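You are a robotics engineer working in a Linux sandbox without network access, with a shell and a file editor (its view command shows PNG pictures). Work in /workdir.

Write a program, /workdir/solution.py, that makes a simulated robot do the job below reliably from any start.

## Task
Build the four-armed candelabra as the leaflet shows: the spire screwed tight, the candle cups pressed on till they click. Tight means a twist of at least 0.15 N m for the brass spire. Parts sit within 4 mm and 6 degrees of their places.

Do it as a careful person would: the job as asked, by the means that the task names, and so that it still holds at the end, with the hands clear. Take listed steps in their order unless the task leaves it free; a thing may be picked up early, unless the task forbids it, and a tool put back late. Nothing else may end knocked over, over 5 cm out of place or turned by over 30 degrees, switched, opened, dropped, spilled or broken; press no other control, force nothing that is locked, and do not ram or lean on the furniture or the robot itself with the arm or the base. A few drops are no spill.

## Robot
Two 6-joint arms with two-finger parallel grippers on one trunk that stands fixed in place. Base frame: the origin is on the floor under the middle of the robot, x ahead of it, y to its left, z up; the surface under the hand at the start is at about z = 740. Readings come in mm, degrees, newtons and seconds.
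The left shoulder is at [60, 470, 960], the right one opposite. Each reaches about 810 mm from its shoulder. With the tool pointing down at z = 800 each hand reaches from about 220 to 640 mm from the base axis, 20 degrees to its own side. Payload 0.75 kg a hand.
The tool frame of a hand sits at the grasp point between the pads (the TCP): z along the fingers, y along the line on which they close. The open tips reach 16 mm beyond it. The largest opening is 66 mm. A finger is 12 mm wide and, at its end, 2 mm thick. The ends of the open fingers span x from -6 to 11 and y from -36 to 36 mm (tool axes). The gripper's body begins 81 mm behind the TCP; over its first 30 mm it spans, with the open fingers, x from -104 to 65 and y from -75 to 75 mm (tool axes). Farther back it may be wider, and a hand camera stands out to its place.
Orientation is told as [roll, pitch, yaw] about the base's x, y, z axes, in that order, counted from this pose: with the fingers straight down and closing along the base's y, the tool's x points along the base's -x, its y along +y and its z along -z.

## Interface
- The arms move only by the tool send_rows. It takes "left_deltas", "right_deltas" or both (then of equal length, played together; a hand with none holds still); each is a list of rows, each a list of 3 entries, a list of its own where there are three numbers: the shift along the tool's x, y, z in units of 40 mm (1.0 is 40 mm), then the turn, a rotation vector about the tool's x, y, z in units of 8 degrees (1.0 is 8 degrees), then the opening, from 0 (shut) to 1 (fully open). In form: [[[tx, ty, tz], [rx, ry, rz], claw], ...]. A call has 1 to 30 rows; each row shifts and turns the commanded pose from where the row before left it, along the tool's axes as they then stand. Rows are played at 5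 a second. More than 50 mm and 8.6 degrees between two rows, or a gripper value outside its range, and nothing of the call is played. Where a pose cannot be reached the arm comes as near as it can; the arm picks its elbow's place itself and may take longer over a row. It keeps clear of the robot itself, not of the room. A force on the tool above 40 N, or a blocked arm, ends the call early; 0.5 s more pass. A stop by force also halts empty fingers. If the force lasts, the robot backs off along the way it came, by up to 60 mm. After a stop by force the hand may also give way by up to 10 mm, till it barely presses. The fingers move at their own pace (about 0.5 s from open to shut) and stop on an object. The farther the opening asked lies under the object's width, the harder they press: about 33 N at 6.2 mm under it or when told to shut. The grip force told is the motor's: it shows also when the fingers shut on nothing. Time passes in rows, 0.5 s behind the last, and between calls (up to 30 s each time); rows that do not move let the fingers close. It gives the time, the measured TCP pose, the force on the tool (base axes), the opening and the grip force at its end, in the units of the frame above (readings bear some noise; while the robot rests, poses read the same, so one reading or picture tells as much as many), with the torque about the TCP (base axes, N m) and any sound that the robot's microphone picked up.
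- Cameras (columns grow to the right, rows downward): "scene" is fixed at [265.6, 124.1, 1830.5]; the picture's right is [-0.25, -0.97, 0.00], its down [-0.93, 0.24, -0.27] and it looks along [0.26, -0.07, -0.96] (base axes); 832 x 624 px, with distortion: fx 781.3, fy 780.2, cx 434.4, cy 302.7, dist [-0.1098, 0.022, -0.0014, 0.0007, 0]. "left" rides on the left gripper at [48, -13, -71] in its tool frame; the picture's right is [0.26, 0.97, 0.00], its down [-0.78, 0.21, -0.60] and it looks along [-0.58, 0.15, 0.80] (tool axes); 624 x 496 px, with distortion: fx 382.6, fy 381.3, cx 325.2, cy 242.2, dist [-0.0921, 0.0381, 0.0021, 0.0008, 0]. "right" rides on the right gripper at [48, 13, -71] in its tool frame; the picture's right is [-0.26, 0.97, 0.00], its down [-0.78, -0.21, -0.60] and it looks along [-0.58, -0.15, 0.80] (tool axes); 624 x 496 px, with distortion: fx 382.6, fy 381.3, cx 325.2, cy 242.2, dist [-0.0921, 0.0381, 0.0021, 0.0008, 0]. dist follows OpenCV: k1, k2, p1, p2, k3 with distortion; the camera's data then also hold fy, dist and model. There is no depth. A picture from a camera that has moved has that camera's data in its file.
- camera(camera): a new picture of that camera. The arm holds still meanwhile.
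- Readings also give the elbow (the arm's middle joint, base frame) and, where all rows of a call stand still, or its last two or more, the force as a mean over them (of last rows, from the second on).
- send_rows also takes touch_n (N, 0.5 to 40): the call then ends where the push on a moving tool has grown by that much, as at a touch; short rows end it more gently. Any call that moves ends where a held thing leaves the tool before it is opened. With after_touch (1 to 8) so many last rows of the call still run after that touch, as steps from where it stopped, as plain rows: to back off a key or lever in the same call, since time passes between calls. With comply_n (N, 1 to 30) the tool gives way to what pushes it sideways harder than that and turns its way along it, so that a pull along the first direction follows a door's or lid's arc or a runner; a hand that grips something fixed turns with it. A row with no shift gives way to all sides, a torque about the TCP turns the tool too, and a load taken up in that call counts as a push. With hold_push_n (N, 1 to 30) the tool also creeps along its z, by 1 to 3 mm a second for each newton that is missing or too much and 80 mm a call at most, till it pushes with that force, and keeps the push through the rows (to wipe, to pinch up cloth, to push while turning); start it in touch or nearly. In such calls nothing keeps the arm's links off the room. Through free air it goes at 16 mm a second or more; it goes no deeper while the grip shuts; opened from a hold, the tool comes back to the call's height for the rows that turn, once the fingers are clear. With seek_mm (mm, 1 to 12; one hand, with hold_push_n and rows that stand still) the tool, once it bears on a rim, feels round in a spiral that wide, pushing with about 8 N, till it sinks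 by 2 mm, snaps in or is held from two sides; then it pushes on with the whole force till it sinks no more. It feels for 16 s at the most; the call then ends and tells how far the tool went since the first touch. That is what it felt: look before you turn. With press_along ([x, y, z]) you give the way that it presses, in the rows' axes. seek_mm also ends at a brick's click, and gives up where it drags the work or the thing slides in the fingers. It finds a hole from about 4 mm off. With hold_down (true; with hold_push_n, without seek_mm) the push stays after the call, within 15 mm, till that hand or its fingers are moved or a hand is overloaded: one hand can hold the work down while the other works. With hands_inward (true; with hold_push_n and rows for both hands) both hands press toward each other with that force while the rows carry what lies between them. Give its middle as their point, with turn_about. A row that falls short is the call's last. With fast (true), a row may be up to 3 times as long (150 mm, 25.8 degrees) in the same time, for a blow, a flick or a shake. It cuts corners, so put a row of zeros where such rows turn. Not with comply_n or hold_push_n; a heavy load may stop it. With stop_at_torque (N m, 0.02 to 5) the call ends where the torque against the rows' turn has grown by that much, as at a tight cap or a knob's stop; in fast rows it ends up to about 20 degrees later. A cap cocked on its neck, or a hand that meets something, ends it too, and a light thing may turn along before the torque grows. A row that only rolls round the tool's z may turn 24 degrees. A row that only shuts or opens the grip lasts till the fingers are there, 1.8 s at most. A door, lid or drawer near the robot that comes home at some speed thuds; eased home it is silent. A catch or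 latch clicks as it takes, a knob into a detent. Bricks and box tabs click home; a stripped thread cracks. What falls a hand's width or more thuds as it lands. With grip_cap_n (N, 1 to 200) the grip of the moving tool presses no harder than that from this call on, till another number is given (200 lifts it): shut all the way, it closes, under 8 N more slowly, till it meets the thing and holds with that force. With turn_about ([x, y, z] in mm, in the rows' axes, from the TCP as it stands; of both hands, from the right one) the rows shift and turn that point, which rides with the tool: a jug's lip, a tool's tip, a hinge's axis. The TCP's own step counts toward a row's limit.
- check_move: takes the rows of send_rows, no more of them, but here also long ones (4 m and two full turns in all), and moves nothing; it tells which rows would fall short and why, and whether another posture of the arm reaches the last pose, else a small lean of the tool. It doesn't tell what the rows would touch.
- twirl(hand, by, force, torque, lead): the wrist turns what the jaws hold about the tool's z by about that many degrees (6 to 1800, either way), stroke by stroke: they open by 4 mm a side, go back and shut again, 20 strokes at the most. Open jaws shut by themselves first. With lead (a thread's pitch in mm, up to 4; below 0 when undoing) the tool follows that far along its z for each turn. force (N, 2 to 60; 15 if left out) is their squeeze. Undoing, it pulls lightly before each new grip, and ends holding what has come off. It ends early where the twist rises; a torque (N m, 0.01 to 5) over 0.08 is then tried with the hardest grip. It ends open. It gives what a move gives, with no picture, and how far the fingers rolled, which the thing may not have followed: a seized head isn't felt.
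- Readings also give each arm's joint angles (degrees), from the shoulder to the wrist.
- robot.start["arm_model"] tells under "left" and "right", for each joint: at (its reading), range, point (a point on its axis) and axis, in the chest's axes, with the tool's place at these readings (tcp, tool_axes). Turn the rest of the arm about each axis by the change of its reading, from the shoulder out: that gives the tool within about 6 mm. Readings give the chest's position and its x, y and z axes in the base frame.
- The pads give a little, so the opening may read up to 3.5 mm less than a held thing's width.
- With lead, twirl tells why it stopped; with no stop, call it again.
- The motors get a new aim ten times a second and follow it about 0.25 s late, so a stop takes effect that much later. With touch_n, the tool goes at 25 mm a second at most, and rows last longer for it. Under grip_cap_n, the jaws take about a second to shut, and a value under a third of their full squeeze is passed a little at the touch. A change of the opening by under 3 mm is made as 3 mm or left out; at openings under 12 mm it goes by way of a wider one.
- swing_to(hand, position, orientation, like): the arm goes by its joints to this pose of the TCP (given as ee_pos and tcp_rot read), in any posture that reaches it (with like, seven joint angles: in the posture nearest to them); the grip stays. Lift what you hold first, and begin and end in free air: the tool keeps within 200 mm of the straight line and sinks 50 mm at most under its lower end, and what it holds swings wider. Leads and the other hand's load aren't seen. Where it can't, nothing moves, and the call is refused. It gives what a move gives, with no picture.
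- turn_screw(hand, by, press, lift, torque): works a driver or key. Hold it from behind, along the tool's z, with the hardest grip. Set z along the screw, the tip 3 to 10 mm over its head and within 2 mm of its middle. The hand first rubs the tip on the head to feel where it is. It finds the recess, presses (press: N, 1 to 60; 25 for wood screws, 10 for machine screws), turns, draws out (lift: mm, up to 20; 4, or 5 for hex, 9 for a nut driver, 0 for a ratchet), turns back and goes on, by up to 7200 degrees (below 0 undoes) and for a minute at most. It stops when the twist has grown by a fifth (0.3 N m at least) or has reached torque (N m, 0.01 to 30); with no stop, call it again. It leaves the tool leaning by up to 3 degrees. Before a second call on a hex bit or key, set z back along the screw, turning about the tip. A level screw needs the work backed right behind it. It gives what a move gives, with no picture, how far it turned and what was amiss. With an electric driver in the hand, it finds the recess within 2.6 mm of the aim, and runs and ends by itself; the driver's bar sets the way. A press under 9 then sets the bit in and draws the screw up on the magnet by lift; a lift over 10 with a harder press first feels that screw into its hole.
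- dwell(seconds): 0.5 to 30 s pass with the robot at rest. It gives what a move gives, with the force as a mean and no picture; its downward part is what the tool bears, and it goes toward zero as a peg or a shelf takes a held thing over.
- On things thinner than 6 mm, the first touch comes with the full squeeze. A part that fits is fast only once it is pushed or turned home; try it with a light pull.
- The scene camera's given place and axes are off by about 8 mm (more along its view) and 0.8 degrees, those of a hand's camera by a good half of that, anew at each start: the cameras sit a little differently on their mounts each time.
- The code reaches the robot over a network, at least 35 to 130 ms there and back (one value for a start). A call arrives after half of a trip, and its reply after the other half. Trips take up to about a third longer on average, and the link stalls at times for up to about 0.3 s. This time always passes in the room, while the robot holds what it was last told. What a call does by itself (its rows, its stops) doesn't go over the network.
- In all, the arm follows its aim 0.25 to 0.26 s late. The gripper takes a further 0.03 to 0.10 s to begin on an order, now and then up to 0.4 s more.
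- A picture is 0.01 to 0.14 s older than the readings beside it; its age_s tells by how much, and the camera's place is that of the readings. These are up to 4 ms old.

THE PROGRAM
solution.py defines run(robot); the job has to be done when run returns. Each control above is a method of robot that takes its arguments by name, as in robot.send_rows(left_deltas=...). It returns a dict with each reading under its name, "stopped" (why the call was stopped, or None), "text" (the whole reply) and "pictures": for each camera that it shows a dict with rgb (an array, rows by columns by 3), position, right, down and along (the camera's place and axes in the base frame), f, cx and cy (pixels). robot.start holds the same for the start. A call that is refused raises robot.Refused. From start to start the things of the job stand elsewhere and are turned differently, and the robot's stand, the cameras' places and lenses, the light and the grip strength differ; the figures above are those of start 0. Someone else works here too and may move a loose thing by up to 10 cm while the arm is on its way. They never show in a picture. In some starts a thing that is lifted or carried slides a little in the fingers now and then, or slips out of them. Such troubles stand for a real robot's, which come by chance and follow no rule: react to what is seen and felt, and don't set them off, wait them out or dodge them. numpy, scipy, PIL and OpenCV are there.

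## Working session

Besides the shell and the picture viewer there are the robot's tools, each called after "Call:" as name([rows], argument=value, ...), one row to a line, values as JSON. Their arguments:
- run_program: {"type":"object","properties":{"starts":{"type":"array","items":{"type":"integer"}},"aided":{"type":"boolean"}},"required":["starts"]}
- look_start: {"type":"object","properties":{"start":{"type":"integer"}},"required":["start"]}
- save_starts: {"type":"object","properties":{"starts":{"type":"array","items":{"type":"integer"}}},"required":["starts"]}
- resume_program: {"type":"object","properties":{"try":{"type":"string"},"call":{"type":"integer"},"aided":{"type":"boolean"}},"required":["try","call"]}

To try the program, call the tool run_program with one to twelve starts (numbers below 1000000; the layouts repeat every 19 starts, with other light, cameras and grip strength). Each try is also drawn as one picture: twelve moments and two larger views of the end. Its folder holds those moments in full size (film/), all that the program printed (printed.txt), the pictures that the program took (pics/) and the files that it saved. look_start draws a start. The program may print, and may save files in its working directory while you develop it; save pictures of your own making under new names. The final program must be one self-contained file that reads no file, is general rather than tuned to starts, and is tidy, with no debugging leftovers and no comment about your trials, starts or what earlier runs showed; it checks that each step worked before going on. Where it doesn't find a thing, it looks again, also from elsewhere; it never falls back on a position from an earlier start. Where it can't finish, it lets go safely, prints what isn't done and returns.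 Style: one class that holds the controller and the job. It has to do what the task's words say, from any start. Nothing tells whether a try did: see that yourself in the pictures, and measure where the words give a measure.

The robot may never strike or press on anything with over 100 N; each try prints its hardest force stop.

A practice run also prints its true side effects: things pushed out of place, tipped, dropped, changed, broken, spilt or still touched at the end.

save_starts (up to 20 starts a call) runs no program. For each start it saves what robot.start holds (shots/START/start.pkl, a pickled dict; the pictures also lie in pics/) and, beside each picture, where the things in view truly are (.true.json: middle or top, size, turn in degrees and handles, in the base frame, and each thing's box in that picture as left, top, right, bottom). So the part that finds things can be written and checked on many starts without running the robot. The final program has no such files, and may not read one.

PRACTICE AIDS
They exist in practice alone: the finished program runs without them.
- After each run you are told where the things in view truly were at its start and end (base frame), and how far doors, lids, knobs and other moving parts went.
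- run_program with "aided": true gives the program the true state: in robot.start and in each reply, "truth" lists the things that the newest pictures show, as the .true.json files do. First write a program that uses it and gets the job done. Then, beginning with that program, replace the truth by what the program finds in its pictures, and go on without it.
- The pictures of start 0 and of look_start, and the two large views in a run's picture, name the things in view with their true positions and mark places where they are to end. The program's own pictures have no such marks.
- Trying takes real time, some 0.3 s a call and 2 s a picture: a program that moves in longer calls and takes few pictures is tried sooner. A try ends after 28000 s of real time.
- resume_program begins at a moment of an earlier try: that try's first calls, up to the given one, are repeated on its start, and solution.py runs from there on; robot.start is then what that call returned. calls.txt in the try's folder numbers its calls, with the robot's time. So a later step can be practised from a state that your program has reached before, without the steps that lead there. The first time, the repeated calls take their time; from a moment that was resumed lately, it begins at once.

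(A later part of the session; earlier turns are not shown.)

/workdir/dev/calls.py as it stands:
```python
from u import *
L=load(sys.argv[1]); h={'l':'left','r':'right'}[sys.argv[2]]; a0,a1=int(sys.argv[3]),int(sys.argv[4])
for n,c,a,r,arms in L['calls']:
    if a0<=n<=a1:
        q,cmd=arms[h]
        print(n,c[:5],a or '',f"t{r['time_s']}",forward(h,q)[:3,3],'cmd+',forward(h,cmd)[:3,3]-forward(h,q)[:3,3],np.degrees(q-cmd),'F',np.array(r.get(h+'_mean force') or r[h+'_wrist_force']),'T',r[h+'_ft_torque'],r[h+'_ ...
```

View /workdir/view/f.png

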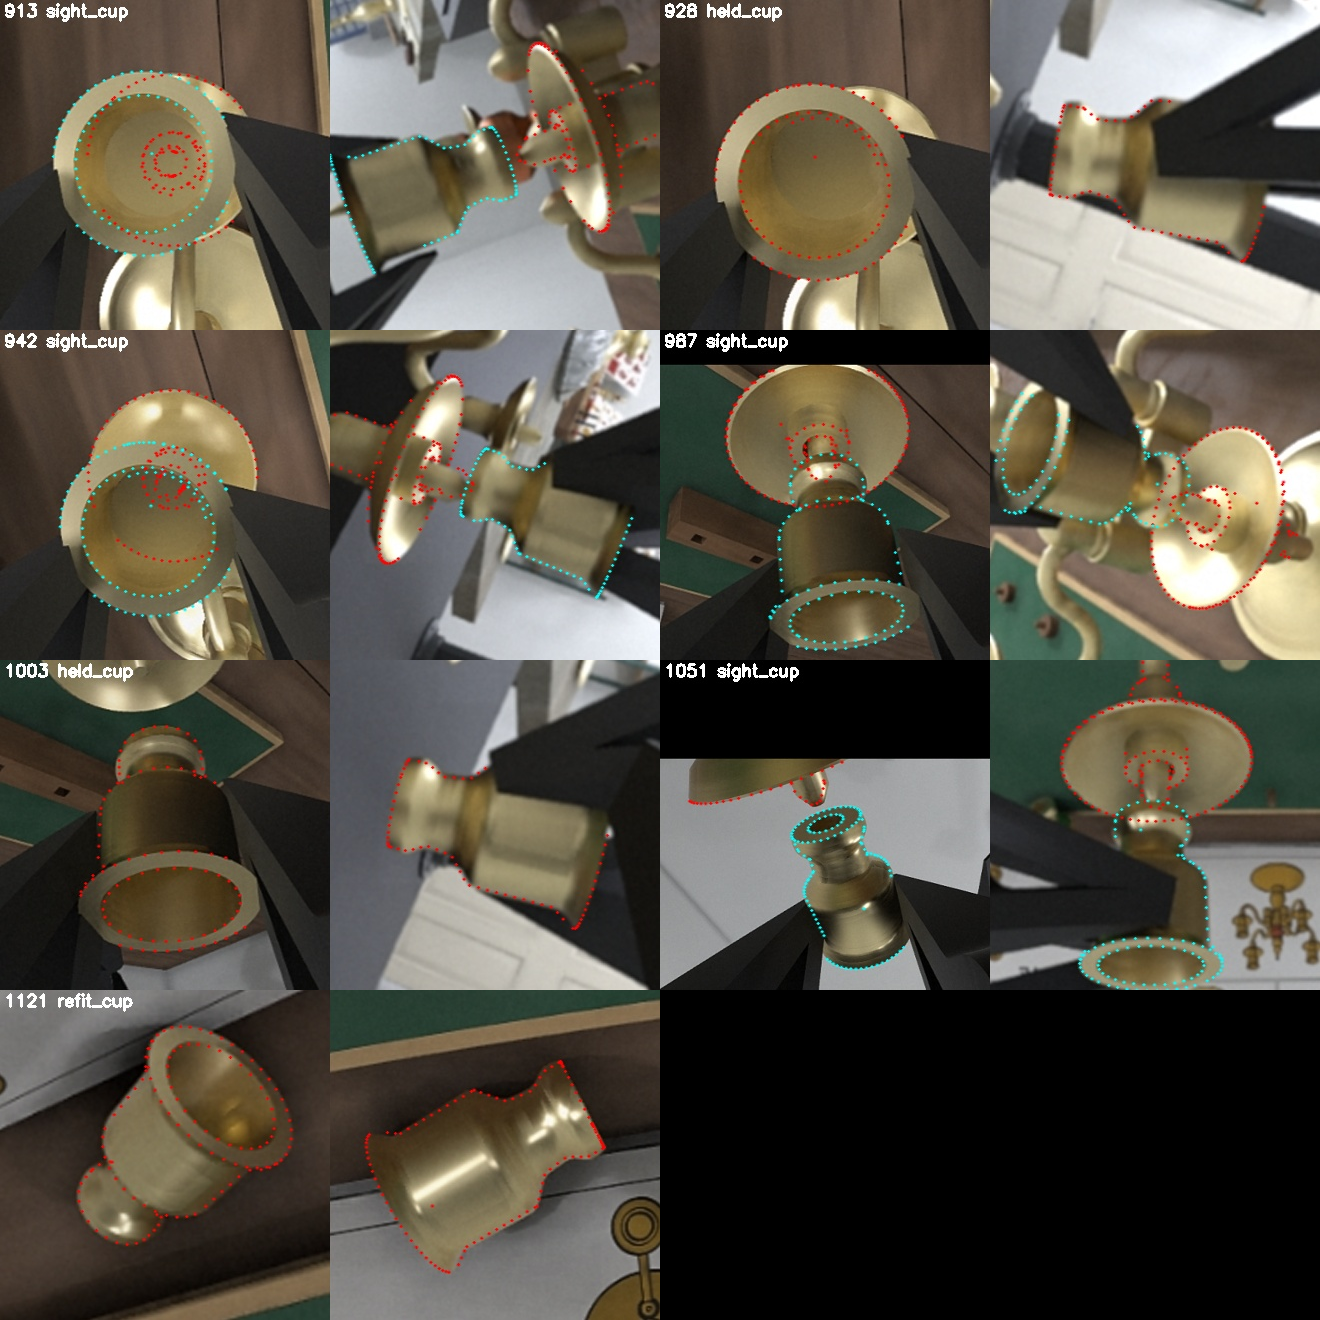

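```bash
cd /workdir; for s in 3 4 9 12; do echo == $s; awk -F'[][]' '$2<=430' runs/029_start$s/log.txt | grep -E "slide|SEATED" | cut -c1-200 | sed 's/  */ /g'; done; awk -F'[][]' '$2>=270 && $2<=345' runs/029_start12/log.txt | cut -c1-170 | sed 's/  */ /g' | head -40;  awk -F'[][]' '$2>=480 && $2<=530' runs/029_start12/log.txt | cut -c1-250
```

```text
== 3
[119] slide 152 [ 0.8 0.3 157.4] [ 0.3 -0.5 149.1] [ 1.4 -0.6 141.5] [ 1. 0.3 134. ] [ -1. -0.4 124.8] [ 0.4 -0.3 91.2] [ 0.5 -0.3 56.7] [-0. -0.2 22. ] [ 0.1 -1.9 1.9]
[124] SEATED stem 1.7 sup 0.39/195 [-0.8 -1.2 1.7][-0.5 0.3 -0. ]
[148] slide 86 [-0.5 -0.1 90.8] [-0.2 -0.2 81.3] [-0.7 0.1 71.2] [-0. 0.5 62.7] [-0.1 -0.3 26.2] [0.6 0.1 2.3]
[153] SEATED hub 1.5 sup 0.34/611 [ 0.2 -0.3 1.5][-0.1 -0.4 -0.1]
[177] slide 46 [-0.2 -0.1 51.3] [ 0.1 0.5 42.7] [-0.1 -1.4 33.7] [-0.5 -1.4 25.3] [-0.4 -0.5 16.1] [-1. -0.2 1.3]
[182] SEATED knop 1.3 sup 0.40/289 [0.5 0.3 1.3][-0.5 0. 0. ]
[233] slide 12 [-0.2 -1. 17.1] [-0.5 -1.7 10.6] [-1.1 -2. 9.7] [-1.7 -2.2 9.6] [-1.6 -2. 9.7] [-1.1 -1.2 9.5] [-0.8 -1.1 9.5] [-1. -1.2 9.5] [-0.9 -1.2 9.4] [-1. -1.1 9.6] [-0.1 -0.7 9
[243] slide 12 [-0.3 -0.1 16.5] [-0.3 0.2 7.8] [-1. -0.8 7.4]
[258] SEATED spire inf sup 0.07/229 [ 1. -2.4 -1.7][-0.8 -1. -0. ]
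[260] SEATED spire 5.7 sup 0.11/439 [ 0.5 -6.9 -5.7][-0.7 5.3 0. ]
[339] slide 12 [-1.3 0.3 15.2] [-0.2 0.2 7.2]
== 4
[98] slide 152 [ -0.2 0.4 156.6] [ -0.7 0.3 147.8] [ -0.6 0. 139.6] [ -0.7 -0.3 131.3] [ -0.8 -0.5 122.9] [ 0. 0.1 86.9] [-0.8 0.8 51.2] [-0.5 0.1 15. ] [ 0.3 -0.7 2.9] [ 0.4 -0.7 2.8
[103] SEATED stem 2.5 sup 0.34/665 [0.3 0.3 2.4][-0. -0.4 0. ]
[128] slide 86 [-0.2 -0.3 91. ] [-0.1 0.8 80.2] [-0.4 0.6 69.9] [-0.4 -0.2 60.2] [-0.5 -0.5 25.3] [-0.5 -0.8 1.7]
[133] SEATED hub 1.4 sup 0.31/623 [ 0. -0.4 1.4][-0.1 -0.3 -0.2]
[162] slide 46 [-0. 0.2 51.4] [-0.3 -1. 40.9] [ 0.1 -0.7 30.4] [ 0.1 0.2 20.2] [-0.6 1. 1.7]
[167] SEATED knop 2.0 sup 0.41/586 [ 0.4 -1.1 2. ][-0.8 -0.2 0. ]
[224] slide 12 [-0.1 -0.1 16.9] [ 0.4 2. 11. ] [ 0.4 1.9 10.9] [-0.5 -0.2 5.7]
[393] SEATED spire 5.3 sup 0.36/226 [-0.2 -1.5 5.3][ 1.5 0.5 -0. ]
[395] SEATED spire 0.2 sup 0.28/312 [0.2 0.1 0.2][ 0.4 -0.3 -0. ]
[420] slide 22.0 [ 0.7 -0. 26.6] [ 0.4 0.3 14. ] [0.9 0.3 2.5] [ 1.5 0.5 -2.9]
[425] SEATED arm 0.4 sup 0.34/316 [ 0.8 -0.6 -0.4][ 1.8 -0.2 -0.4]
== 9
[84] slide 152 [ 0.2 0.4 157.4] [ -0. -0. 148.3] [ 0.5 -0.2 139.9] [ 0.5 -0.8 131.9] [ -0.4 -0.3 124.5] [-0.5 -1. 89.6] [-0.8 -0.9 54. ] [-1. -1.1 17.5] [-0.9 -1.6 1.2]
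[89] SEATED stem 1.9 sup 0.42/209 [ 0.1 -0.2 1.9][ 0.3 -0.3 -0. ]
[116] slide 86 [ 0.3 0.3 91. ] [ 0.2 -0.2 80.7] [ 0.7 0.7 70. ] [ 0.7 0.1 60.5] [ 0.4 1.1 24.1] [0.1 1.2 0.8]
[121] SEATED hub 0.5 sup 0.29/628 [-0.3 0.3 -0.5][ 0.3 0.3 -0. ]
[148] slide 46 [ 0.2 -0.4 51.8] [-0. 0.3 42.4] [-0.4 0.7 32.6] [-0.7 0.2 23.3] [-1.5 -0. 0.4]
[153] SEATED knop 0.1 sup 0.38/582 [-0.6 -0.9 -0.1][ 0.2 0.1 -0. ]
[202] slide 12 [ 0.2 -0.4 16.1] [ 0.4 -0.1 11.8] [ 0.5 -0.1 11.7] [ 0.5 -0.1 11.7] [ 0.8 0.8 11.7] [ 0.8 1. 11.9] [ 0.9 1. 11.7] [ 1. 1.8 11.8] [ 0.1 -0.3 11.9] [ 0.8 0.9 11.8]
[223] slide 12 [-0.6 -0.5 15.7] [-0.3 0.3 11.1] [-0.3 0.2 11.1] [ 0. 0.4 11. ] [ 0.1 0.8 10.9] [-0. 0.7 11.1] [-0. 0.6 11. ] [ 0.3 1.4 10.9] [ 0.2 -0.3 11. ] [ 1.2 1.2 11.1]
[261] slide 12 [-0.7 0.6 17.1] [-0.5 0.5 13.2] [-0.4 0.6 13.1] [-0.1 0.9 12.8] [ 0.5 1.4 12.9] [ 0.6 1.5 12.8] [ 0.6 1. 12.8] [ 0.5 1.5 12.8] [ 0.3 0.4 12.7] [ 1.4 1. 12.6]
[274] slide 12 [ 0.1 -0.3 16.5] [2.1 2. 9.8] [2.5 2.5 7.8]
[288] SEATED spire inf sup 0.10/113 [3. 2.1 1.4][ 1.2 -1.2 -0. ]
[290] SEATED spire 3.0 sup 0.10/429 [ 3.3 3.2 -3. ][ 1.3 -0.3 -0. ]
[424] slide 12 [ 0.2 0.4 16.5] [0.7 0.5 6.5] [0.5 0.5 6.5]
== 12
[107] slide 152 [ -0.9 0.3 155.9] [ -0.2 0.3 148. ] [ -0.3 0.6 139.2] [ -0.4 0.5 131.2] [ 0.1 0.8 122.6] [-0.2 0.3 88.3] [-0.6 0.3 53. ] [-0.3 0.4 17.5] [0.1 1. 1.8]
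[112] SEATED stem 1.8 sup 0.39/420 [-0.4 -1.5 1.8][-0.9 0. 0. ]
[155] slide 86 [ 0.1 0.3 89.8] [ 1.5 -0.9 79.7] [ 1. -0.3 71.4] [ 1.4 -0.6 62.5] [ 1.9 -1.8 29.3] [ 2.1 -1.6 27.2] [ 2.3 -1.9 22.2] [ 1.7 -2.2 3. ] [ 1.9 -2.3 3.1] [ 1.7 -1.9 2.7] [ 1.6 -2. 2
[160] SEATED hub 2.5 sup 0.28/363 [1.2 0.9 2.4][-1. -0.8 -1.2]
[187] slide 46 [ 0. -0. 51.4] [ 0.2 1.8 40. ] [-0.6 -0.5 32.1] [-0.6 -0.6 24.4] [-1.3 -0.1 16.9] [-1.5 0.3 1.6]
[192] SEATED knop 1.3 sup 0.38/289 [-1.2 -0.9 1.3][-0.3 0.7 0. ]
[239] slide 12 [-0. -0.4 16.4] [-0.9 -0.2 12.7] [-0.9 -0. 12.7] [-1.1 0. 12.5] [-1.2 0.2 12.5] [-1.2 0.2 12.5] [-0.8 -0.2 12.4] [-0. 1.9 7.3] [0.1 1.8 7.2]
[273] work sup 0.17 n 275 [ 3.1 -1.3 0.1][ 0. 0.2 -0.7] slack
[280] 4 False [] 2.45
[284] work sup 0.17 n 253 [-0.2 -0.2 0.1][ 0.1 0.1 -0.7] slack
[291] 5 False [] 1.58
[295] work sup 0.16 n 256 [ 3.2 -0.6 -0.1][ 0. 0. -0.3] slack
[299] 6 False [] 0.73
[303] work sup 0.05 n 255 [ 0.1 -1.8 0.4][ 0.1 -0.1 0.1] slack
[303] TROUBLE the candelabra is not where it was | advance install screw follow_work follow_work
[334] search 15 (0.7,) 7s missing {'spire': np.int64(1)}
[486] search 15 (0.7,) 9s missing {'spire': 1}
[501] search 22 (0.62,) 10s missing {'spire': 1}
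[516] search 29 (0.55,) 10s missing {'spire': 1}
[519]    STOP send_rows stopped in row 16 (left hand): the force on the tool passed its limit at 40 N (the readings are from after the stop); the commanded pose is now the measured one
[519] TROUBLE the left arm was stopped: stopped in row 16 (left hand): the force on the tool passed its limit at 40 N (the readings are from after the stop); the commanded pose is now the measured one | advance take_stock search_all look_around look 
```

```bash
cd /workdir; awk -F'[][]' '$2>=225 && $2<=272' runs/029_start12/log.txt | cut -c1-170 | sed 's/  */ /g' | head -40; cd dev; python3 calls.py 029_start12 r 239 304 | cut -c1-170 | head -60; python3 calls.py 029_start12 l 239 242 | cut -c1-170;  ls ../runs/029_start12/pics | sed -n 50,75p | tr '\n' ' '
```

```text
[228] held spire gap 22.6 moved 3.6 sup 0.46/272 max 0.46 [-0.6 -0.1 1.4][1. 2.7 0.1]
[228] work sup 0.17 n 457 [0.4 0.8 2.6][ 0.1 -0. 0.2] slack [-1.1 -2.1 1.8]
[228] sight seat 0.28/313 [ 0.3 -0. 0.6][ 0.1 -0.2 0. ] held 0.42/377 [-0.1 0. 0.1][ 0. 0.3 -0.1] at [-1.3 -1.8 17.5]
[239] slide 12 [-0. -0.4 16.4] [-0.9 -0.2 12.7] [-0.9 -0. 12.7] [-1.1 0. 12.5] [-1.2 0.2 12.5] [-1.2 0.2 12.5] [-0.8 -0.2 12.4] [-0. 1.9 7.3] [0.1 1.8 7.2]
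[241] 0 False [] 5.94
[245] work sup 0.22 n 268 [-0.3 -1.1 -1.7][ 0.1 0. -0. ] slack
[252] 1 False [] 5.05
[256] work sup 0.23 n 269 [ 2.2 -1.6 -0.6][ 0. 0.1 -1.5] slack
[261] 2 False [] 4.18
[265] work sup 0.16 n 254 [ 4.5 -1.6 0.1][-0. -0. -0.8] slack
[269] 3 False [] 3.34
239 send_  t480.6 [399.6 -41.8 936.1] cmd+ [ 1.3  3.5 12.8] [-0.3  0.7  1.1 -0.6 -0.2 -0.6] F [-4.8 -3.2  1.9] T [-0.05, -0.14, -0.04] 66.0 
240 send_  t485.9 [ 376.4 -471.6 1127.7] cmd+ [-1.1 -1.1  7.2] [0.1 0.9 0.3 0.2 0.3 0.2] F [6.3 1.4 5. ] T [0.09, 0.16, -0.12] 66.0 
241 send_ {'stop_at_torque': 0.12} t488.7 [ 376.2 -471.8 1127.4] cmd+ [-0.9 -0.8  7.5] [0.1 0.8 0.4 0.1 0.2 0.2] F [6.  1.1 4.3] T [0.12, 0.12, -0.1] 66.0 
242 send_  t489.4 [ 376.1 -471.8 1127.4] cmd+ [-0.8 -0.8  7.5] [0.1 0.8 0.4 0.1 0.2 0.2] F [5.1 2.5 3.2] T [0.1, 0.13, -0.12] 66.0 
243 send_  t490.8 [ 376.  -471.9 1127.3] cmd+ [-0.7 -0.7  7.6] [0.1 0.8 0.4 0.1 0.2 0.2] F [5.5 1.2 3.7] T [0.09, 0.11, -0.08] 66.0 
244 send_  t494.6 [ 375.8 -472.  1127. ] cmd+ [-0.5 -0.6  7.9] [0.1 0.8 0.5 0.1 0.2 0.2] F [4.5 1.4 2.9] T [0.08, 0.08, -0.11] 66.0 
246 send_  t495.8 [ 375.7 -472.1 1127. ] cmd+ [-0.4 -0.5  7.9] [0.1 0.8 0.5 0.1 0.2 0.2] F [4.2 0.7 2.7] T [0.09, 0.09, -0.07] 66.0 
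247 send_  t497.0 [ 375.7 -472.1 1126.9] cmd+ [-0.4 -0.5  8. ] [0.  0.8 0.6 0.1 0.2 0.2] F [4.2 1.1 2.4] T [0.06, 0.11, -0.1] 66.0 
248 send_  t498.1 [ 375.6 -472.2 1126.9] cmd+ [-0.3 -0.4  8. ] [0.  0.7 0.6 0.1 0.2 0.2] F [3.8 1.3 2.6] T [0.05, 0.09, -0.07] 66.0 
249 send_  t498.9 [ 375.6 -472.2 1126.9] cmd+ [-0.3 -0.4  8. ] [0.  0.7 0.6 0.1 0.2 0.2] F [4.  0.9 1.7] T [0.08, 0.08, -0.09] 66.0 
250 send_  t500.5 [ 375.5 -472.3 1126.9] cmd+ [-0.2 -0.3  8. ] [0.  0.7 0.6 0.1 0.2 0.2] F [3.7 1.  2.2] T [0.07, 0.05, -0.05] 66.0 
251 send_ {'stop_at_torque': 0.12} t510.4 [ 375.2 -472.6 1126.7] cmd+ [ 0.1 -0.1  8.2] [-0.   0.6  0.7  0.1  0.1  0.1] F [ 3.   1.  -0.3] T [0.03, 0.02, -0.08] 66.0 
252 send_ {'stop_at_torque': 0.12} t511.4 [ 375.2 -472.6 1126.7] cmd+ [ 0.1 -0.1  8.2] [-0.   0.6  0.7  0.1  0.1  0.1] F [2.6 0.8 1.2] T [0.06, 0.05, -0.06] 66.0 
253 send_  t512.2 [ 375.1 -472.7 1126.8] cmd+ [0.2 0.1 8.1] [-0.1  0.6  0.7  0.1  0.1  0.1] F [2.2 1.1 0.1] T [0.08, 0.01, -0.09] 66.0 
254 send_  t513.8 [ 375.1 -472.7 1126.8] cmd+ [0.2 0.1 8.1] [-0.1  0.6  0.7  0.1  0.1  0.1] F [2.4 0.6 1. ] T [0.1, 0.05, -0.06] 66.0 
255 send_  t517.5 [ 375.  -472.8 1126.8] cmd+ [0.3 0.2 8.1] [-0.1  0.6  0.7  0.1  0.2  0.1] F [2.1 0.7 1. ] T [0.04, 0.02, -0.05] 66.0 
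257 send_  t518.8 [ 375.  -472.9 1126.8] cmd+ [0.3 0.3 8.1] [-0.1  0.6  0.7  0.1  0.2  0.1] F [1.8 0.5 1.1] T [0.06, 0.03, -0.05] 66.0 
258 send_  t519.5 [ 375.  -472.9 1126.9] cmd+ [0.3 0.3 8. ] [-0.1  0.6  0.7  0.1  0.2  0.1] F [2.3 1.1 0.7] T [0.06, 0.03, -0.02] 66.0 
259 send_  t521.1 [ 375.  -472.9 1126.9] cmd+ [0.3 0.3 8. ] [-0.1  0.6  0.7  0.1  0.1  0.1] F [1.7 0.5 0.5] T [0.05, 0.01, -0.06] 66.0 
260 send_ {'stop_at_torque': 0.12} t530.9 [ 374.8 -473.1 1127. ] cmd+ [0.5 0.5 7.9] [-0.1  0.5  0.7  0.1  0.1  0.1] F [ 1.5 -1.1  0.6] T [0.02, 0.02, -0.04] 66.0 
261 send_ {'stop_at_torque': 0.12} t531.6 [ 374.8 -473.1 1127.1] cmd+ [0.5 0.5 7.8] [-0.1  0.5  0.7  0.1  0.1  0.1] F [1.3 0.6 0.3] T [0.06, 0.05, -0.06] 66.0 
262 send_  t532.4 [ 374.9 -473.2 1127.2] cmd+ [0.4 0.5 7.7] [-0.1  0.5  0.7  0.1  0.1  0.1] F [ 1.   0.1 -0.1] T [0.06, 0.03, -0.06] 66.0 
263 send_  t533.9 [ 374.9 -473.2 1127.2] cmd+ [0.4 0.5 7.7] [-0.1  0.5  0.7  0.1  0.1  0.1] F [1.4 0.5 0.5] T [0.07, 0.06, -0.05] 66.0 
264 send_  t537.7 [ 374.8 -473.2 1127.3] cmd+ [0.5 0.5 7.6] [-0.1  0.5  0.7  0.1  0.1  0.1] F [1.1 0.6 0.2] T [0.05, 0.04, -0.06] 66.0 
266 send_  t539.0 [ 374.8 -473.3 1127.3] cmd+ [0.5 0.6 7.6] [-0.1  0.5  0.7  0.   0.1  0. ] F [1.2 0.5 0.3] T [0.04, 0.0, -0.09] 66.0 
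267 send_  t539.7 [ 374.8 -473.3 1127.3] cmd+ [0.5 0.6 7.6] [-0.1  0.5  0.7  0.   0.1  0. ] F [1.  1.4 0.6] T [-0.03, 0.0, -0.02] 66.0 
268 send_  t541.3 [ 374.8 -473.3 1127.3] cmd+ [0.5 0.6 7.6] [-0.1  0.5  0.7  0.   0.1  0. ] F [0.9 0.5 0.2] T [0.02, 0.02, -0.04] 66.0 
269 send_ {'stop_at_torque': 0.12} t549.8 [ 374.7 -473.4 1127.4] cmd+ [0.6 0.8 7.5] [-0.2  0.5  0.7  0.1  0.1  0. ] F [1.1 0.4 0.1] T [-0.01, 0.02, -0.05] 66.0 
270 send_  t550.7 [ 374.7 -473.4 1127.4] cmd+ [0.6 0.8 7.5] [-0.2  0.5  0.7  0.1  0.1  0. ] F [ 0.3 -0.2  0.1] T [0.05, -0.01, -0.01] 66.0 
271 send_  t552.2 [ 374.7 -473.4 1127.5] cmd+ [0.6 0.8 7.4] [-0.2  0.5  0.7  0.1  0.1  0. ] F [0.7 0.4 0.1] T [0.03, -0.02, -0.06] 66.0 
272 send_  t556.0 [ 374.7 -473.5 1127.5] cmd+ [0.6 0.8 7.4] [-0.2  0.5  0.7  0.1  0.1  0. ] F [ 1.1  0.2 -0.1] T [-0.01, 0.01, -0.02] 66.0 
274 send_  t557.3 [ 374.7 -473.5 1127.5] cmd+ [0.6 0.9 7.4] [-0.2  0.5  0.7  0.1  0.1 -0. ] F [0.6 0.7 0. ] T [0.07, -0.01, -0.02] 66.0 
275 send_  t558.5 [ 374.7 -473.5 1127.5] cmd+ [0.6 0.9 7.4] [-0.2  0.5  0.7  0.1  0.1 -0. ] F [0.8 0.2 0.2] T [0.02, 0.03, -0.03] 66.0 
276 send_  t559.6 [ 374.7 -473.5 1127.5] cmd+ [0.6 0.9 7.4] [-0.2  0.5  0.7  0.1  0.1 -0. ] F [0.5 0.4 0. ] T [0.05, 0.05, -0.02] 66.0 
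277 send_  t560.4 [ 374.7 -473.5 1127.6] cmd+ [0.6 0.9 7.3] [-0.2  0.5  0.7  0.1  0.1 -0. ] F [ 0.9  0.1 -0.5] T [0.02, 0.0, -0.03] 66.0 
278 send_  t561.9 [ 374.6 -473.5 1127.6] cmd+ [0.7 0.9 7.3] [-0.2  0.4  0.7  0.1  0.1 -0. ] F [0.7 0.1 0.2] T [0.0, -0.01, -0.03] 66.0 
279 send_ {'stop_at_torque': 0.12} t572.1 [ 374.6 -473.6 1127.7] cmd+ [0.7 1.  7.2] [-0.2  0.4  0.7  0.1  0.1 -0. ] F [ 1.  -0.2  0.1] T [0.02, -0.02, -0.04] 66.0 
280 send_ {'stop_at_torque': 0.12} t573.0 [ 374.6 -473.6 1127.7] cmd+ [0.7 0.9 7.2] [-0.2  0.4  0.7  0.1  0.1 -0. ] F [0.3 0.1 0.1] T [0.04, -0.01, -0.03] 66.0 
281 send_  t573.8 [ 374.6 -473.6 1127.7] cmd+ [0.7 0.9 7.2] [-0.2  0.4  0.7  0.1  0.1 -0. ] F [0.3 0.8 0.5] T [0.0, 0.01, -0.03] 66.0 
282 send_  t575.3 [ 374.6 -473.6 1127.7] cmd+ [0.7 0.9 7.2] [-0.2  0.4  0.7  0.1  0.1 -0. ] F [ 0.4  0.1 -0.1] T [0.01, 0.02, -0.05] 66.0 
283 send_  t579.1 [ 374.6 -473.6 1127.7] cmd+ [0.7 0.9 7.2] [-0.2  0.4  0.7  0.1  0.1 -0. ] F [ 0.5 -0.3  0.2] T [0.0, -0.01, -0.02] 66.0 
285 send_  t580.4 [ 374.6 -473.6 1127.7] cmd+ [0.7 0.9 7.2] [-0.2  0.4  0.7  0.1  0.1 -0. ] F [0.4 0.3 0.5] T [0.01, -0.01, -0.04] 66.0 
286 send_  t581.5 [ 374.6 -473.6 1127.7] cmd+ [0.7 0.9 7.2] [-0.2  0.4  0.7  0.1  0.1 -0. ] F [0.4 0.5 0.1] T [0.01, -0.05, 0.0] 66.0 
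287 send_  t582.7 [ 374.6 -473.6 1127.7] cmd+ [0.7 1.  7.2] [-0.2  0.4  0.7  0.   0.1 -0. ] F [0.  0.2 0.1] T [0.01, 0.02, 0.01] 66.0 
288 send_  t583.4 [ 374.6 -473.6 1127.7] cmd+ [0.7 1.  7.2] [-0.2  0.4  0.7  0.   0.1 -0. ] F [0.  0.5 0.2] T [0.01, 0.03, -0.06] 66.0 
289 send_  t585.0 [ 374.4 -473.8 1127.7] cmd+ [0.9 1.2 7.2] [-0.2  0.4  0.8  0.   0.1 -0. ] F [ 0.1  0.2 -0.1] T [0.0, 0.0, -0.02] 66.0 
290 send_ {'stop_at_torque': 0.12} t595.9 [ 374.4 -473.8 1127.7] cmd+ [0.9 1.2 7.2] [-0.2  0.4  0.8  0.   0.1 -0. ] F [-0.2  0.1  0. ] T [0.02, -0.01, -0.02] 66.0 
291 send_ {'stop_at_torque': 0.12} t596.7 [ 374.4 -473.8 1127.7] cmd+ [0.9 1.2 7.2] [-0.2  0.4  0.8  0.   0.1 -0. ] F [0.4 0.3 0.3] T [0.01, 0.0, 0.0] 66.0 
292 send_  t597.4 [ 374.4 -473.9 1127.7] cmd+ [0.9 1.2 7.2] [-0.2  0.4  0.8  0.   0.1 -0. ] F [ 0.9  0.9 -0.1] T [0.03, -0.03, -0.02] 66.0 
293 send_  t599.0 [ 374.4 -473.9 1127.7] cmd+ [0.9 1.2 7.2] [-0.2  0.4  0.8  0.   0.1 -0. ] F [ 0.3 -0.1  0.1] T [-0.01, 0.0, -0.03] 66.0 
294 send_  t602.8 [ 374.4 -473.9 1127.7] cmd+ [0.9 1.2 7.2] [-0.2  0.4  0.8  0.   0.1 -0. ] F [ 0.1 -0.2  0.3] T [0.03, -0.03, -0.02] 66.0 
296 send_  t604.0 [ 374.4 -473.9 1127.8] cmd+ [0.9 1.2 7.1] [-0.2  0.4  0.7  0.   0.1 -0. ] F [0.1 0.1 0. ] T [0.04, -0.02, -0.02] 66.0 
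297 send_  t604.8 [ 374.4 -473.9 1127.8] cmd+ [0.9 1.2 7.1] [-0.2  0.4  0.7  0.   0.1 -0. ] F [-0.5 -1.  -0.3] T [0.03, -0.05, -0.04] 66.0 
298 send_  t606.4 [ 374.4 -473.9 1127.8] cmd+ [0.9 1.2 7.1] [-0.2  0.4  0.7  0.   0.1 -0. ] F [0.2 0.  0.1] T [0.01, 0.01, -0.04] 66.0 
299 send_ {'stop_at_torque': 0.12} t616.9 [ 374.4 -473.9 1127.8] cmd+ [0.9 1.2 7.1] [-0.2  0.4  0.8  0.   0.1 -0. ] F [-0.2  0.2  0.2] T [0.03, -0.01, -0.03] 66.0 
300 send_  t617.7 [ 374.4 -473.9 1127.8] cmd+ [0.9 1.2 7.1] [-0.2  0.4  0.8  0.   0.1 -0. ] F [-0.7 -0.6  0.3] T [0.01, 0.01, -0.03] 66.0 
301 send_  t619.0 [ 374.4 -473.9 1127.8] cmd+ [0.9 1.2 7.1] [-0.2  0.4  0.8  0.   0.1 -0. ] F [-0.1 -0.1 -0.1] T [-0.04, -0.02, 0.01] 66.0 
302 send_  t622.8 [ 374.4 -473.9 1127.8] cmd+ [0.9 1.2 7.1] [-0.2  0.4  0.8  0.   0.1 -0. ] F [ 0.2  0.1 -0.1] T [0.0, 0.01, 0.02] 66.0 
304 send_  t627.5 [ 374.4 -473.9 1127.8] cmd+ [0.9 1.2 7.1] [-0.2  0.4  0.8  0.   0.1 -0. ] F [ 0.3  0.1 -0.2] T [0.02, 0.01, -0.01] 66.0 
239 send_  t480.6 [331.7   3.7 934.6] cmd+ [ 3.9  1.9 19.1] [ 0.4  2.1 -0.2  0.1  0.1 -0.5] F [  6.  -12.6   0.8] T [0.15, -0.15, -0.13] 22.6 
240 send_  t485.9 [331.7   3.8 934.6] cmd+ [ 3.9  1.8 19.2] [ 0.4  2.1 -0.1  0.2  0.1 -0.5] F [ 4.3 -9.3 -1.3] T [0.21, -0.1, -0.09] 22.6 
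241 send_ {'stop_at_torque': 0.12} t488.7 [331.4   3.4 934.5] cmd+ [ 4.2  2.2 19.3] [ 0.4  2.   0.   0.4 -0.1  0.3] F [  5.9 -13.3   0.6] T [0.02, 0.18, 0.2] 22.6 
242 send_  t489.4 [331.4   3.4 934.6] cmd+ [ 2.6 -1.8 17.2] [ 0.1  1.5  0.6  0.2  0.1 -0.1] F [-2.8  5.7 -4.6] T [-0.13, -0.11, -0.01] 22.6 
060_left.png 064_right.json 064_right.png 066_right.json 066_right.png 069_right.json 069_right.png 071_scene.json 071_scene.png 074_right.json 074_right.png 077_right.json 077_right.png 080_right.json 080_right.png 091_right.json 091_right.png 094_left.json 094_left.png 097_left.json 097_left.png 1001_left.json 1001_left.png 1003_left.json 1003_left.png 1006_right.json 
```

```bash
cd /workdir/dev; python3 calls.py 029_start12 l 243 280 | cut -c1-170 | sed 's/  */ /g; s/send_ //'; python3 - <<'E'
import cv2,glob,numpy as np
fs=sorted(glob.glob('/workdir/runs/029_start12/pics/*_left.png'),key=lambda f:int(f.split('/')[-1].split('_')[0]))
fs=[f for f in fs if 243<=int(f.split('/')[-1].split('_')[0])<=306]; print([f[-12:] for f in fs])
ims=[cv2.resize(cv2.imread(f),None,fx=.65,fy=.65) for f in fs][:8]
while len(ims)<8: ims.append(ims[0]*0)
cv2.imwrite('/workdir/view/f.png',np.vstack([np.hstack(ims[:4]),np.hstack(ims[4:8])]))
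E
```

```text
243 t490.8 [330.9 4.3 934.7] cmd+ [ 3.1 -2.7 17.1] [ 0.1 1.5 0.5 0.2 0.4 -0.1] F [-3.2 5.5 -2.6] T [-0.09, -0.04, -0.01] 37.7 
244 t494.6 [331.1 4.5 935.2] cmd+ [ 2.9 -2.9 16.6] [ 0.1 1.5 0.4 0.2 0.5 -0.5] F [-3.5 6.1 -2.4] T [-0.08, -0.01, -0.11] 37.7 
246 t495.8 [331.6 7.9 932.6] cmd+ [ 4.7 -3.2 12.1] [ 0.1 0.7 0.9 0.4 0.4 -0. ] F [-8. 13.4 -2.6] T [-0.11, -0.02, 0.06] 37.7 
247 t497.0 [333.3 8. 932.8] cmd+ [-0.7 -2.5 22.3] [-0.3 2.3 0.1 0.3 0.2 -0.4] F [ 7.4 -12.6 0.6] T [0.0, 0.04, -0.09] 37.7 
248 t498.1 [332.7 6.8 932.7] cmd+ [-0.8 -1.9 22.4] [-0.2 2.3 0.1 0.2 0. 0.3] F [ 5.8 -10.1 -0.4] T [0.05, 0.0, 0.04] 37.7 
249 t498.9 [331.9 7.8 932.9] cmd+ [ 2.9 -3.3 17.1] [ 0. 1.5 0.5 0.2 0.6 -0.1] F [-5.2 10.3 -3.6] T [-0.1, 0.01, -0.03] 37.7 
250 t500.5 [330.7 7.3 933.2] cmd+ [ 4.1 -2.8 16.8] [ 0.1 1.5 0.5 0.4 0.6 -0.1] F [-1.9 2.5 -0.6] T [0.1, -0.07, 0.01] 22.9 
251 {'stop_at_torque': 0.12} t510.4 [327. 7.2 932.9] cmd+ [ 7.8 -2.7 17.1] [0.5 1.5 0.6 0.3 1. 0.3] F [ 1.1 -5.1 5.2] T [0.2, 0.06, 0.15] 22.9 
252 {'stop_at_torque': 0.12} t511.4 [327. 7.4 932.8] cmd+ [ 7.8 -2.9 17.2] [0.5 1.4 0.7 0.3 0.9 0. ] F [ 3. -8.7 5.9] T [0.25, 0.05, 0.17] 22.9 
253 t512.2 [326.6 7.4 932.8] cmd+ [ 2.5 -2.4 17.2] [ 0. 1.5 0.6 0.2 0.1 -0.1] F [ 3.7 -7. 3.6] T [-0.01, 0.16, -0.02] 22.9 
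254 t513.8 [327. 7.7 932.8] cmd+ [ 2. -2.7 17.2] [ 0. 1.5 0.7 0.1 0.1 -0.1] F [ 3.2 -5.6 0.7] T [0.02, 0.1, -0.04] 37.7 
255 t517.5 [326.9 6.6 933.1] cmd+ [ 2.1 -1.5 16.8] [ 0. 1.5 0.6 0.3 -0.1 -0.5] F [ 2.3 -3.9 0. ] T [0.11, 0.01, -0.11] 37.7 
257 t518.8 [329.1 8.2 932.5] cmd+ [ 3.4 0.4 21.8] [0.3 2.3 0. 0. 0.2 0.5] F [ 8. -15.4 1.4] T [0.07, 0.0, 0.11] 37.7 
258 t519.5 [328.6 9.2 932.3] cmd+ [ 2.8 -3.2 17.2] [-0. 1.5 0.6 0.3 0.4 -0.1] F [-4.6 8.2 -2.9] T [-0.09, 0.02, 0.02] 37.7 
259 t521.1 [328.9 9.3 932.6] cmd+ [ 2.5 -3.4 16.9] [-0. 1.5 0.6 0.3 0.4 -0.1] F [ 1.1 -2.1 0.8] T [0.21, 0.04, 0.02] 22.9 
260 {'stop_at_torque': 0.12} t530.9 [322.6 9.2 932.9] cmd+ [ 8.8 -3.2 16.7] [0.6 1.4 0.6 0.2 1.3 0.6] F [-3. 2.8 1.7] T [0.2, 0.07, 0.17] 22.9 
261 {'stop_at_torque': 0.12} t531.6 [322.7 9.3 932.9] cmd+ [ 8.7 -3.3 16.7] [0.6 1.4 0.6 0.2 1.3 0.5] F [-2.7 2. 1.6] T [0.24, 0.06, 0.2] 22.9 
262 t532.4 [321.6 10.6 932.1] cmd+ [ 3.3 -3.6 17.6] [ 0. 1.6 0.5 0.3 0.7 -0.1] F [-3.5 6.6 -0.1] T [-0.07, 0.0, 0.0] 22.9 
263 t533.9 [322.7 9. 932.3] cmd+ [ 2.2 -2. 17.4] [ 0. 1.6 0.5 0.2 0.1 -0. ] F [ 1. -1.9 -0.7] T [-0.09, 0.02, 0.03] 37.7 
264 t537.7 [323.1 9.4 933.2] cmd+ [ 1.8 -2.3 16.5] [ 0. 1.6 0.4 0.1 0.3 -0.2] F [-0.5 1.2 -1. ] T [0.07, 0.14, -0.13] 37.7 
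266 t539.0 [324.7 10.1 932. ] cmd+ [ 3.8 0.4 22. ] [ 0.3 2.5 -0.2 0.2 0.4 0.4] F [ 7.7 -15.8 1.1] T [0.05, -0.04, 0.12] 37.7 
267 t539.7 [325.3 9.2 932. ] cmd+ [ 1.8 -1.3 16.9] [ 0. 1.5 0.5 0.3 -0.2 -0. ] F [ 3.9 -6.6 0.9] T [-0.06, 0.0, -0.01] 37.7 
268 t541.3 [324.2 10.1 932.2] cmd+ [ 2.9 -2.2 16.7] [ 0. 1.5 0.5 0.3 0.2 -0. ] F [ 0. -0.3 -0.2] T [-0.04, 0.06, -0.01] 22.9 
269 {'stop_at_torque': 0.12} t549.8 [320.3 10.5 931.6] cmd+ [ 6.9 -2.6 17.3] [0.4 1.5 0.6 0.2 0.8 0.8] F [-6. 8.9 0.2] T [0.03, -0.2, 0.15] 22.9 
270 t550.7 [320.2 10.6 931.6] cmd+ [ 2.4 -2.3 16.8] [ 0. 1.4 0.7 0.2 -0. -0. ] F [-2.1 3. -0.9] T [-0.13, -0.04, -0.15] 22.9 
271 t552.2 [319.6 11.4 931.9] cmd+ [ 3.1 -3.2 16.5] [0. 1.4 0.7 0.2 0.3 0. ] F [-4. 7.7 -3.4] T [-0.08, 0.01, 0.03] 37.7 
272 t556.0 [320.5 10.3 932.4] cmd+ [ 2.2 -2.1 16. ] [0. 1.4 0.6 0.2 0. 0. ] F [ 2.1 -3. 0.1] T [-0.08, 0.06, -0.15] 37.7 
274 t557.3 [321.3 12.2 933.2] cmd+ [ 4.7 0.4 20.9] [ 0.3 2. 0.4 0.4 -0.1 0.5] F [ 7.7 -14.8 0.9] T [0.04, 0.08, 0.07] 37.7 
275 t558.5 [323.2 12.7 932.3] cmd+ [ 4.6 -2.9 12.2] [0.2 0.7 1. 0.2 0.1 0.4] F [-4.2 7.3 -1.1] T [-0.12, -0.01, 0.07] 37.7 
276 t559.6 [322.9 10.9 932.2] cmd+ [-0.1 -4.1 12.3] [-0.3 0.7 1. 0.2 -0.3 0.4] F [-1.7 4.1 -0. ] T [0.12, -0.02, 0.09] 37.7 
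277 t560.4 [322.3 12. 932.2] cmd+ [ 2.9 -3.6 16.8] [ 0. 1.5 0.6 0.2 0.5 -0. ] F [-3.6 7. -2.6] T [-0.11, 0.0, 0.01] 37.7 
278 t561.9 [321.4 11.4 932.1] cmd+ [ 3.8 -3. 16.8] [0.1 1.4 0.6 0.4 0.4 0. ] F [-0.3 -0.1 -0.5] T [0.13, -0.05, 0.02] 22.9 
279 {'stop_at_torque': 0.12} t572.1 [319.9 10.7 931.6] cmd+ [ 5.2 -2.3 17.4] [0.3 1.5 0.6 0.3 0.4 0.7] F [-0.1 -0.4 0.1] T [0.05, 0.16, 0.16] 22.9 
280 {'stop_at_torque': 0.12} t573.0 [319.9 10.7 931.6] cmd+ [ 5.2 -2.3 17.4] [0.3 1.5 0.6 0.3 0.4 0.5] F [ 0.5 -3.6 0.9] T [0.08, 0.19, 0.17] 22.9 
['244_left.png', '246_left.png', '250_left.png', '252_left.png', '257_left.png', '261_left.png', '280_left.png', '291_left.png', '301_left.png']
```

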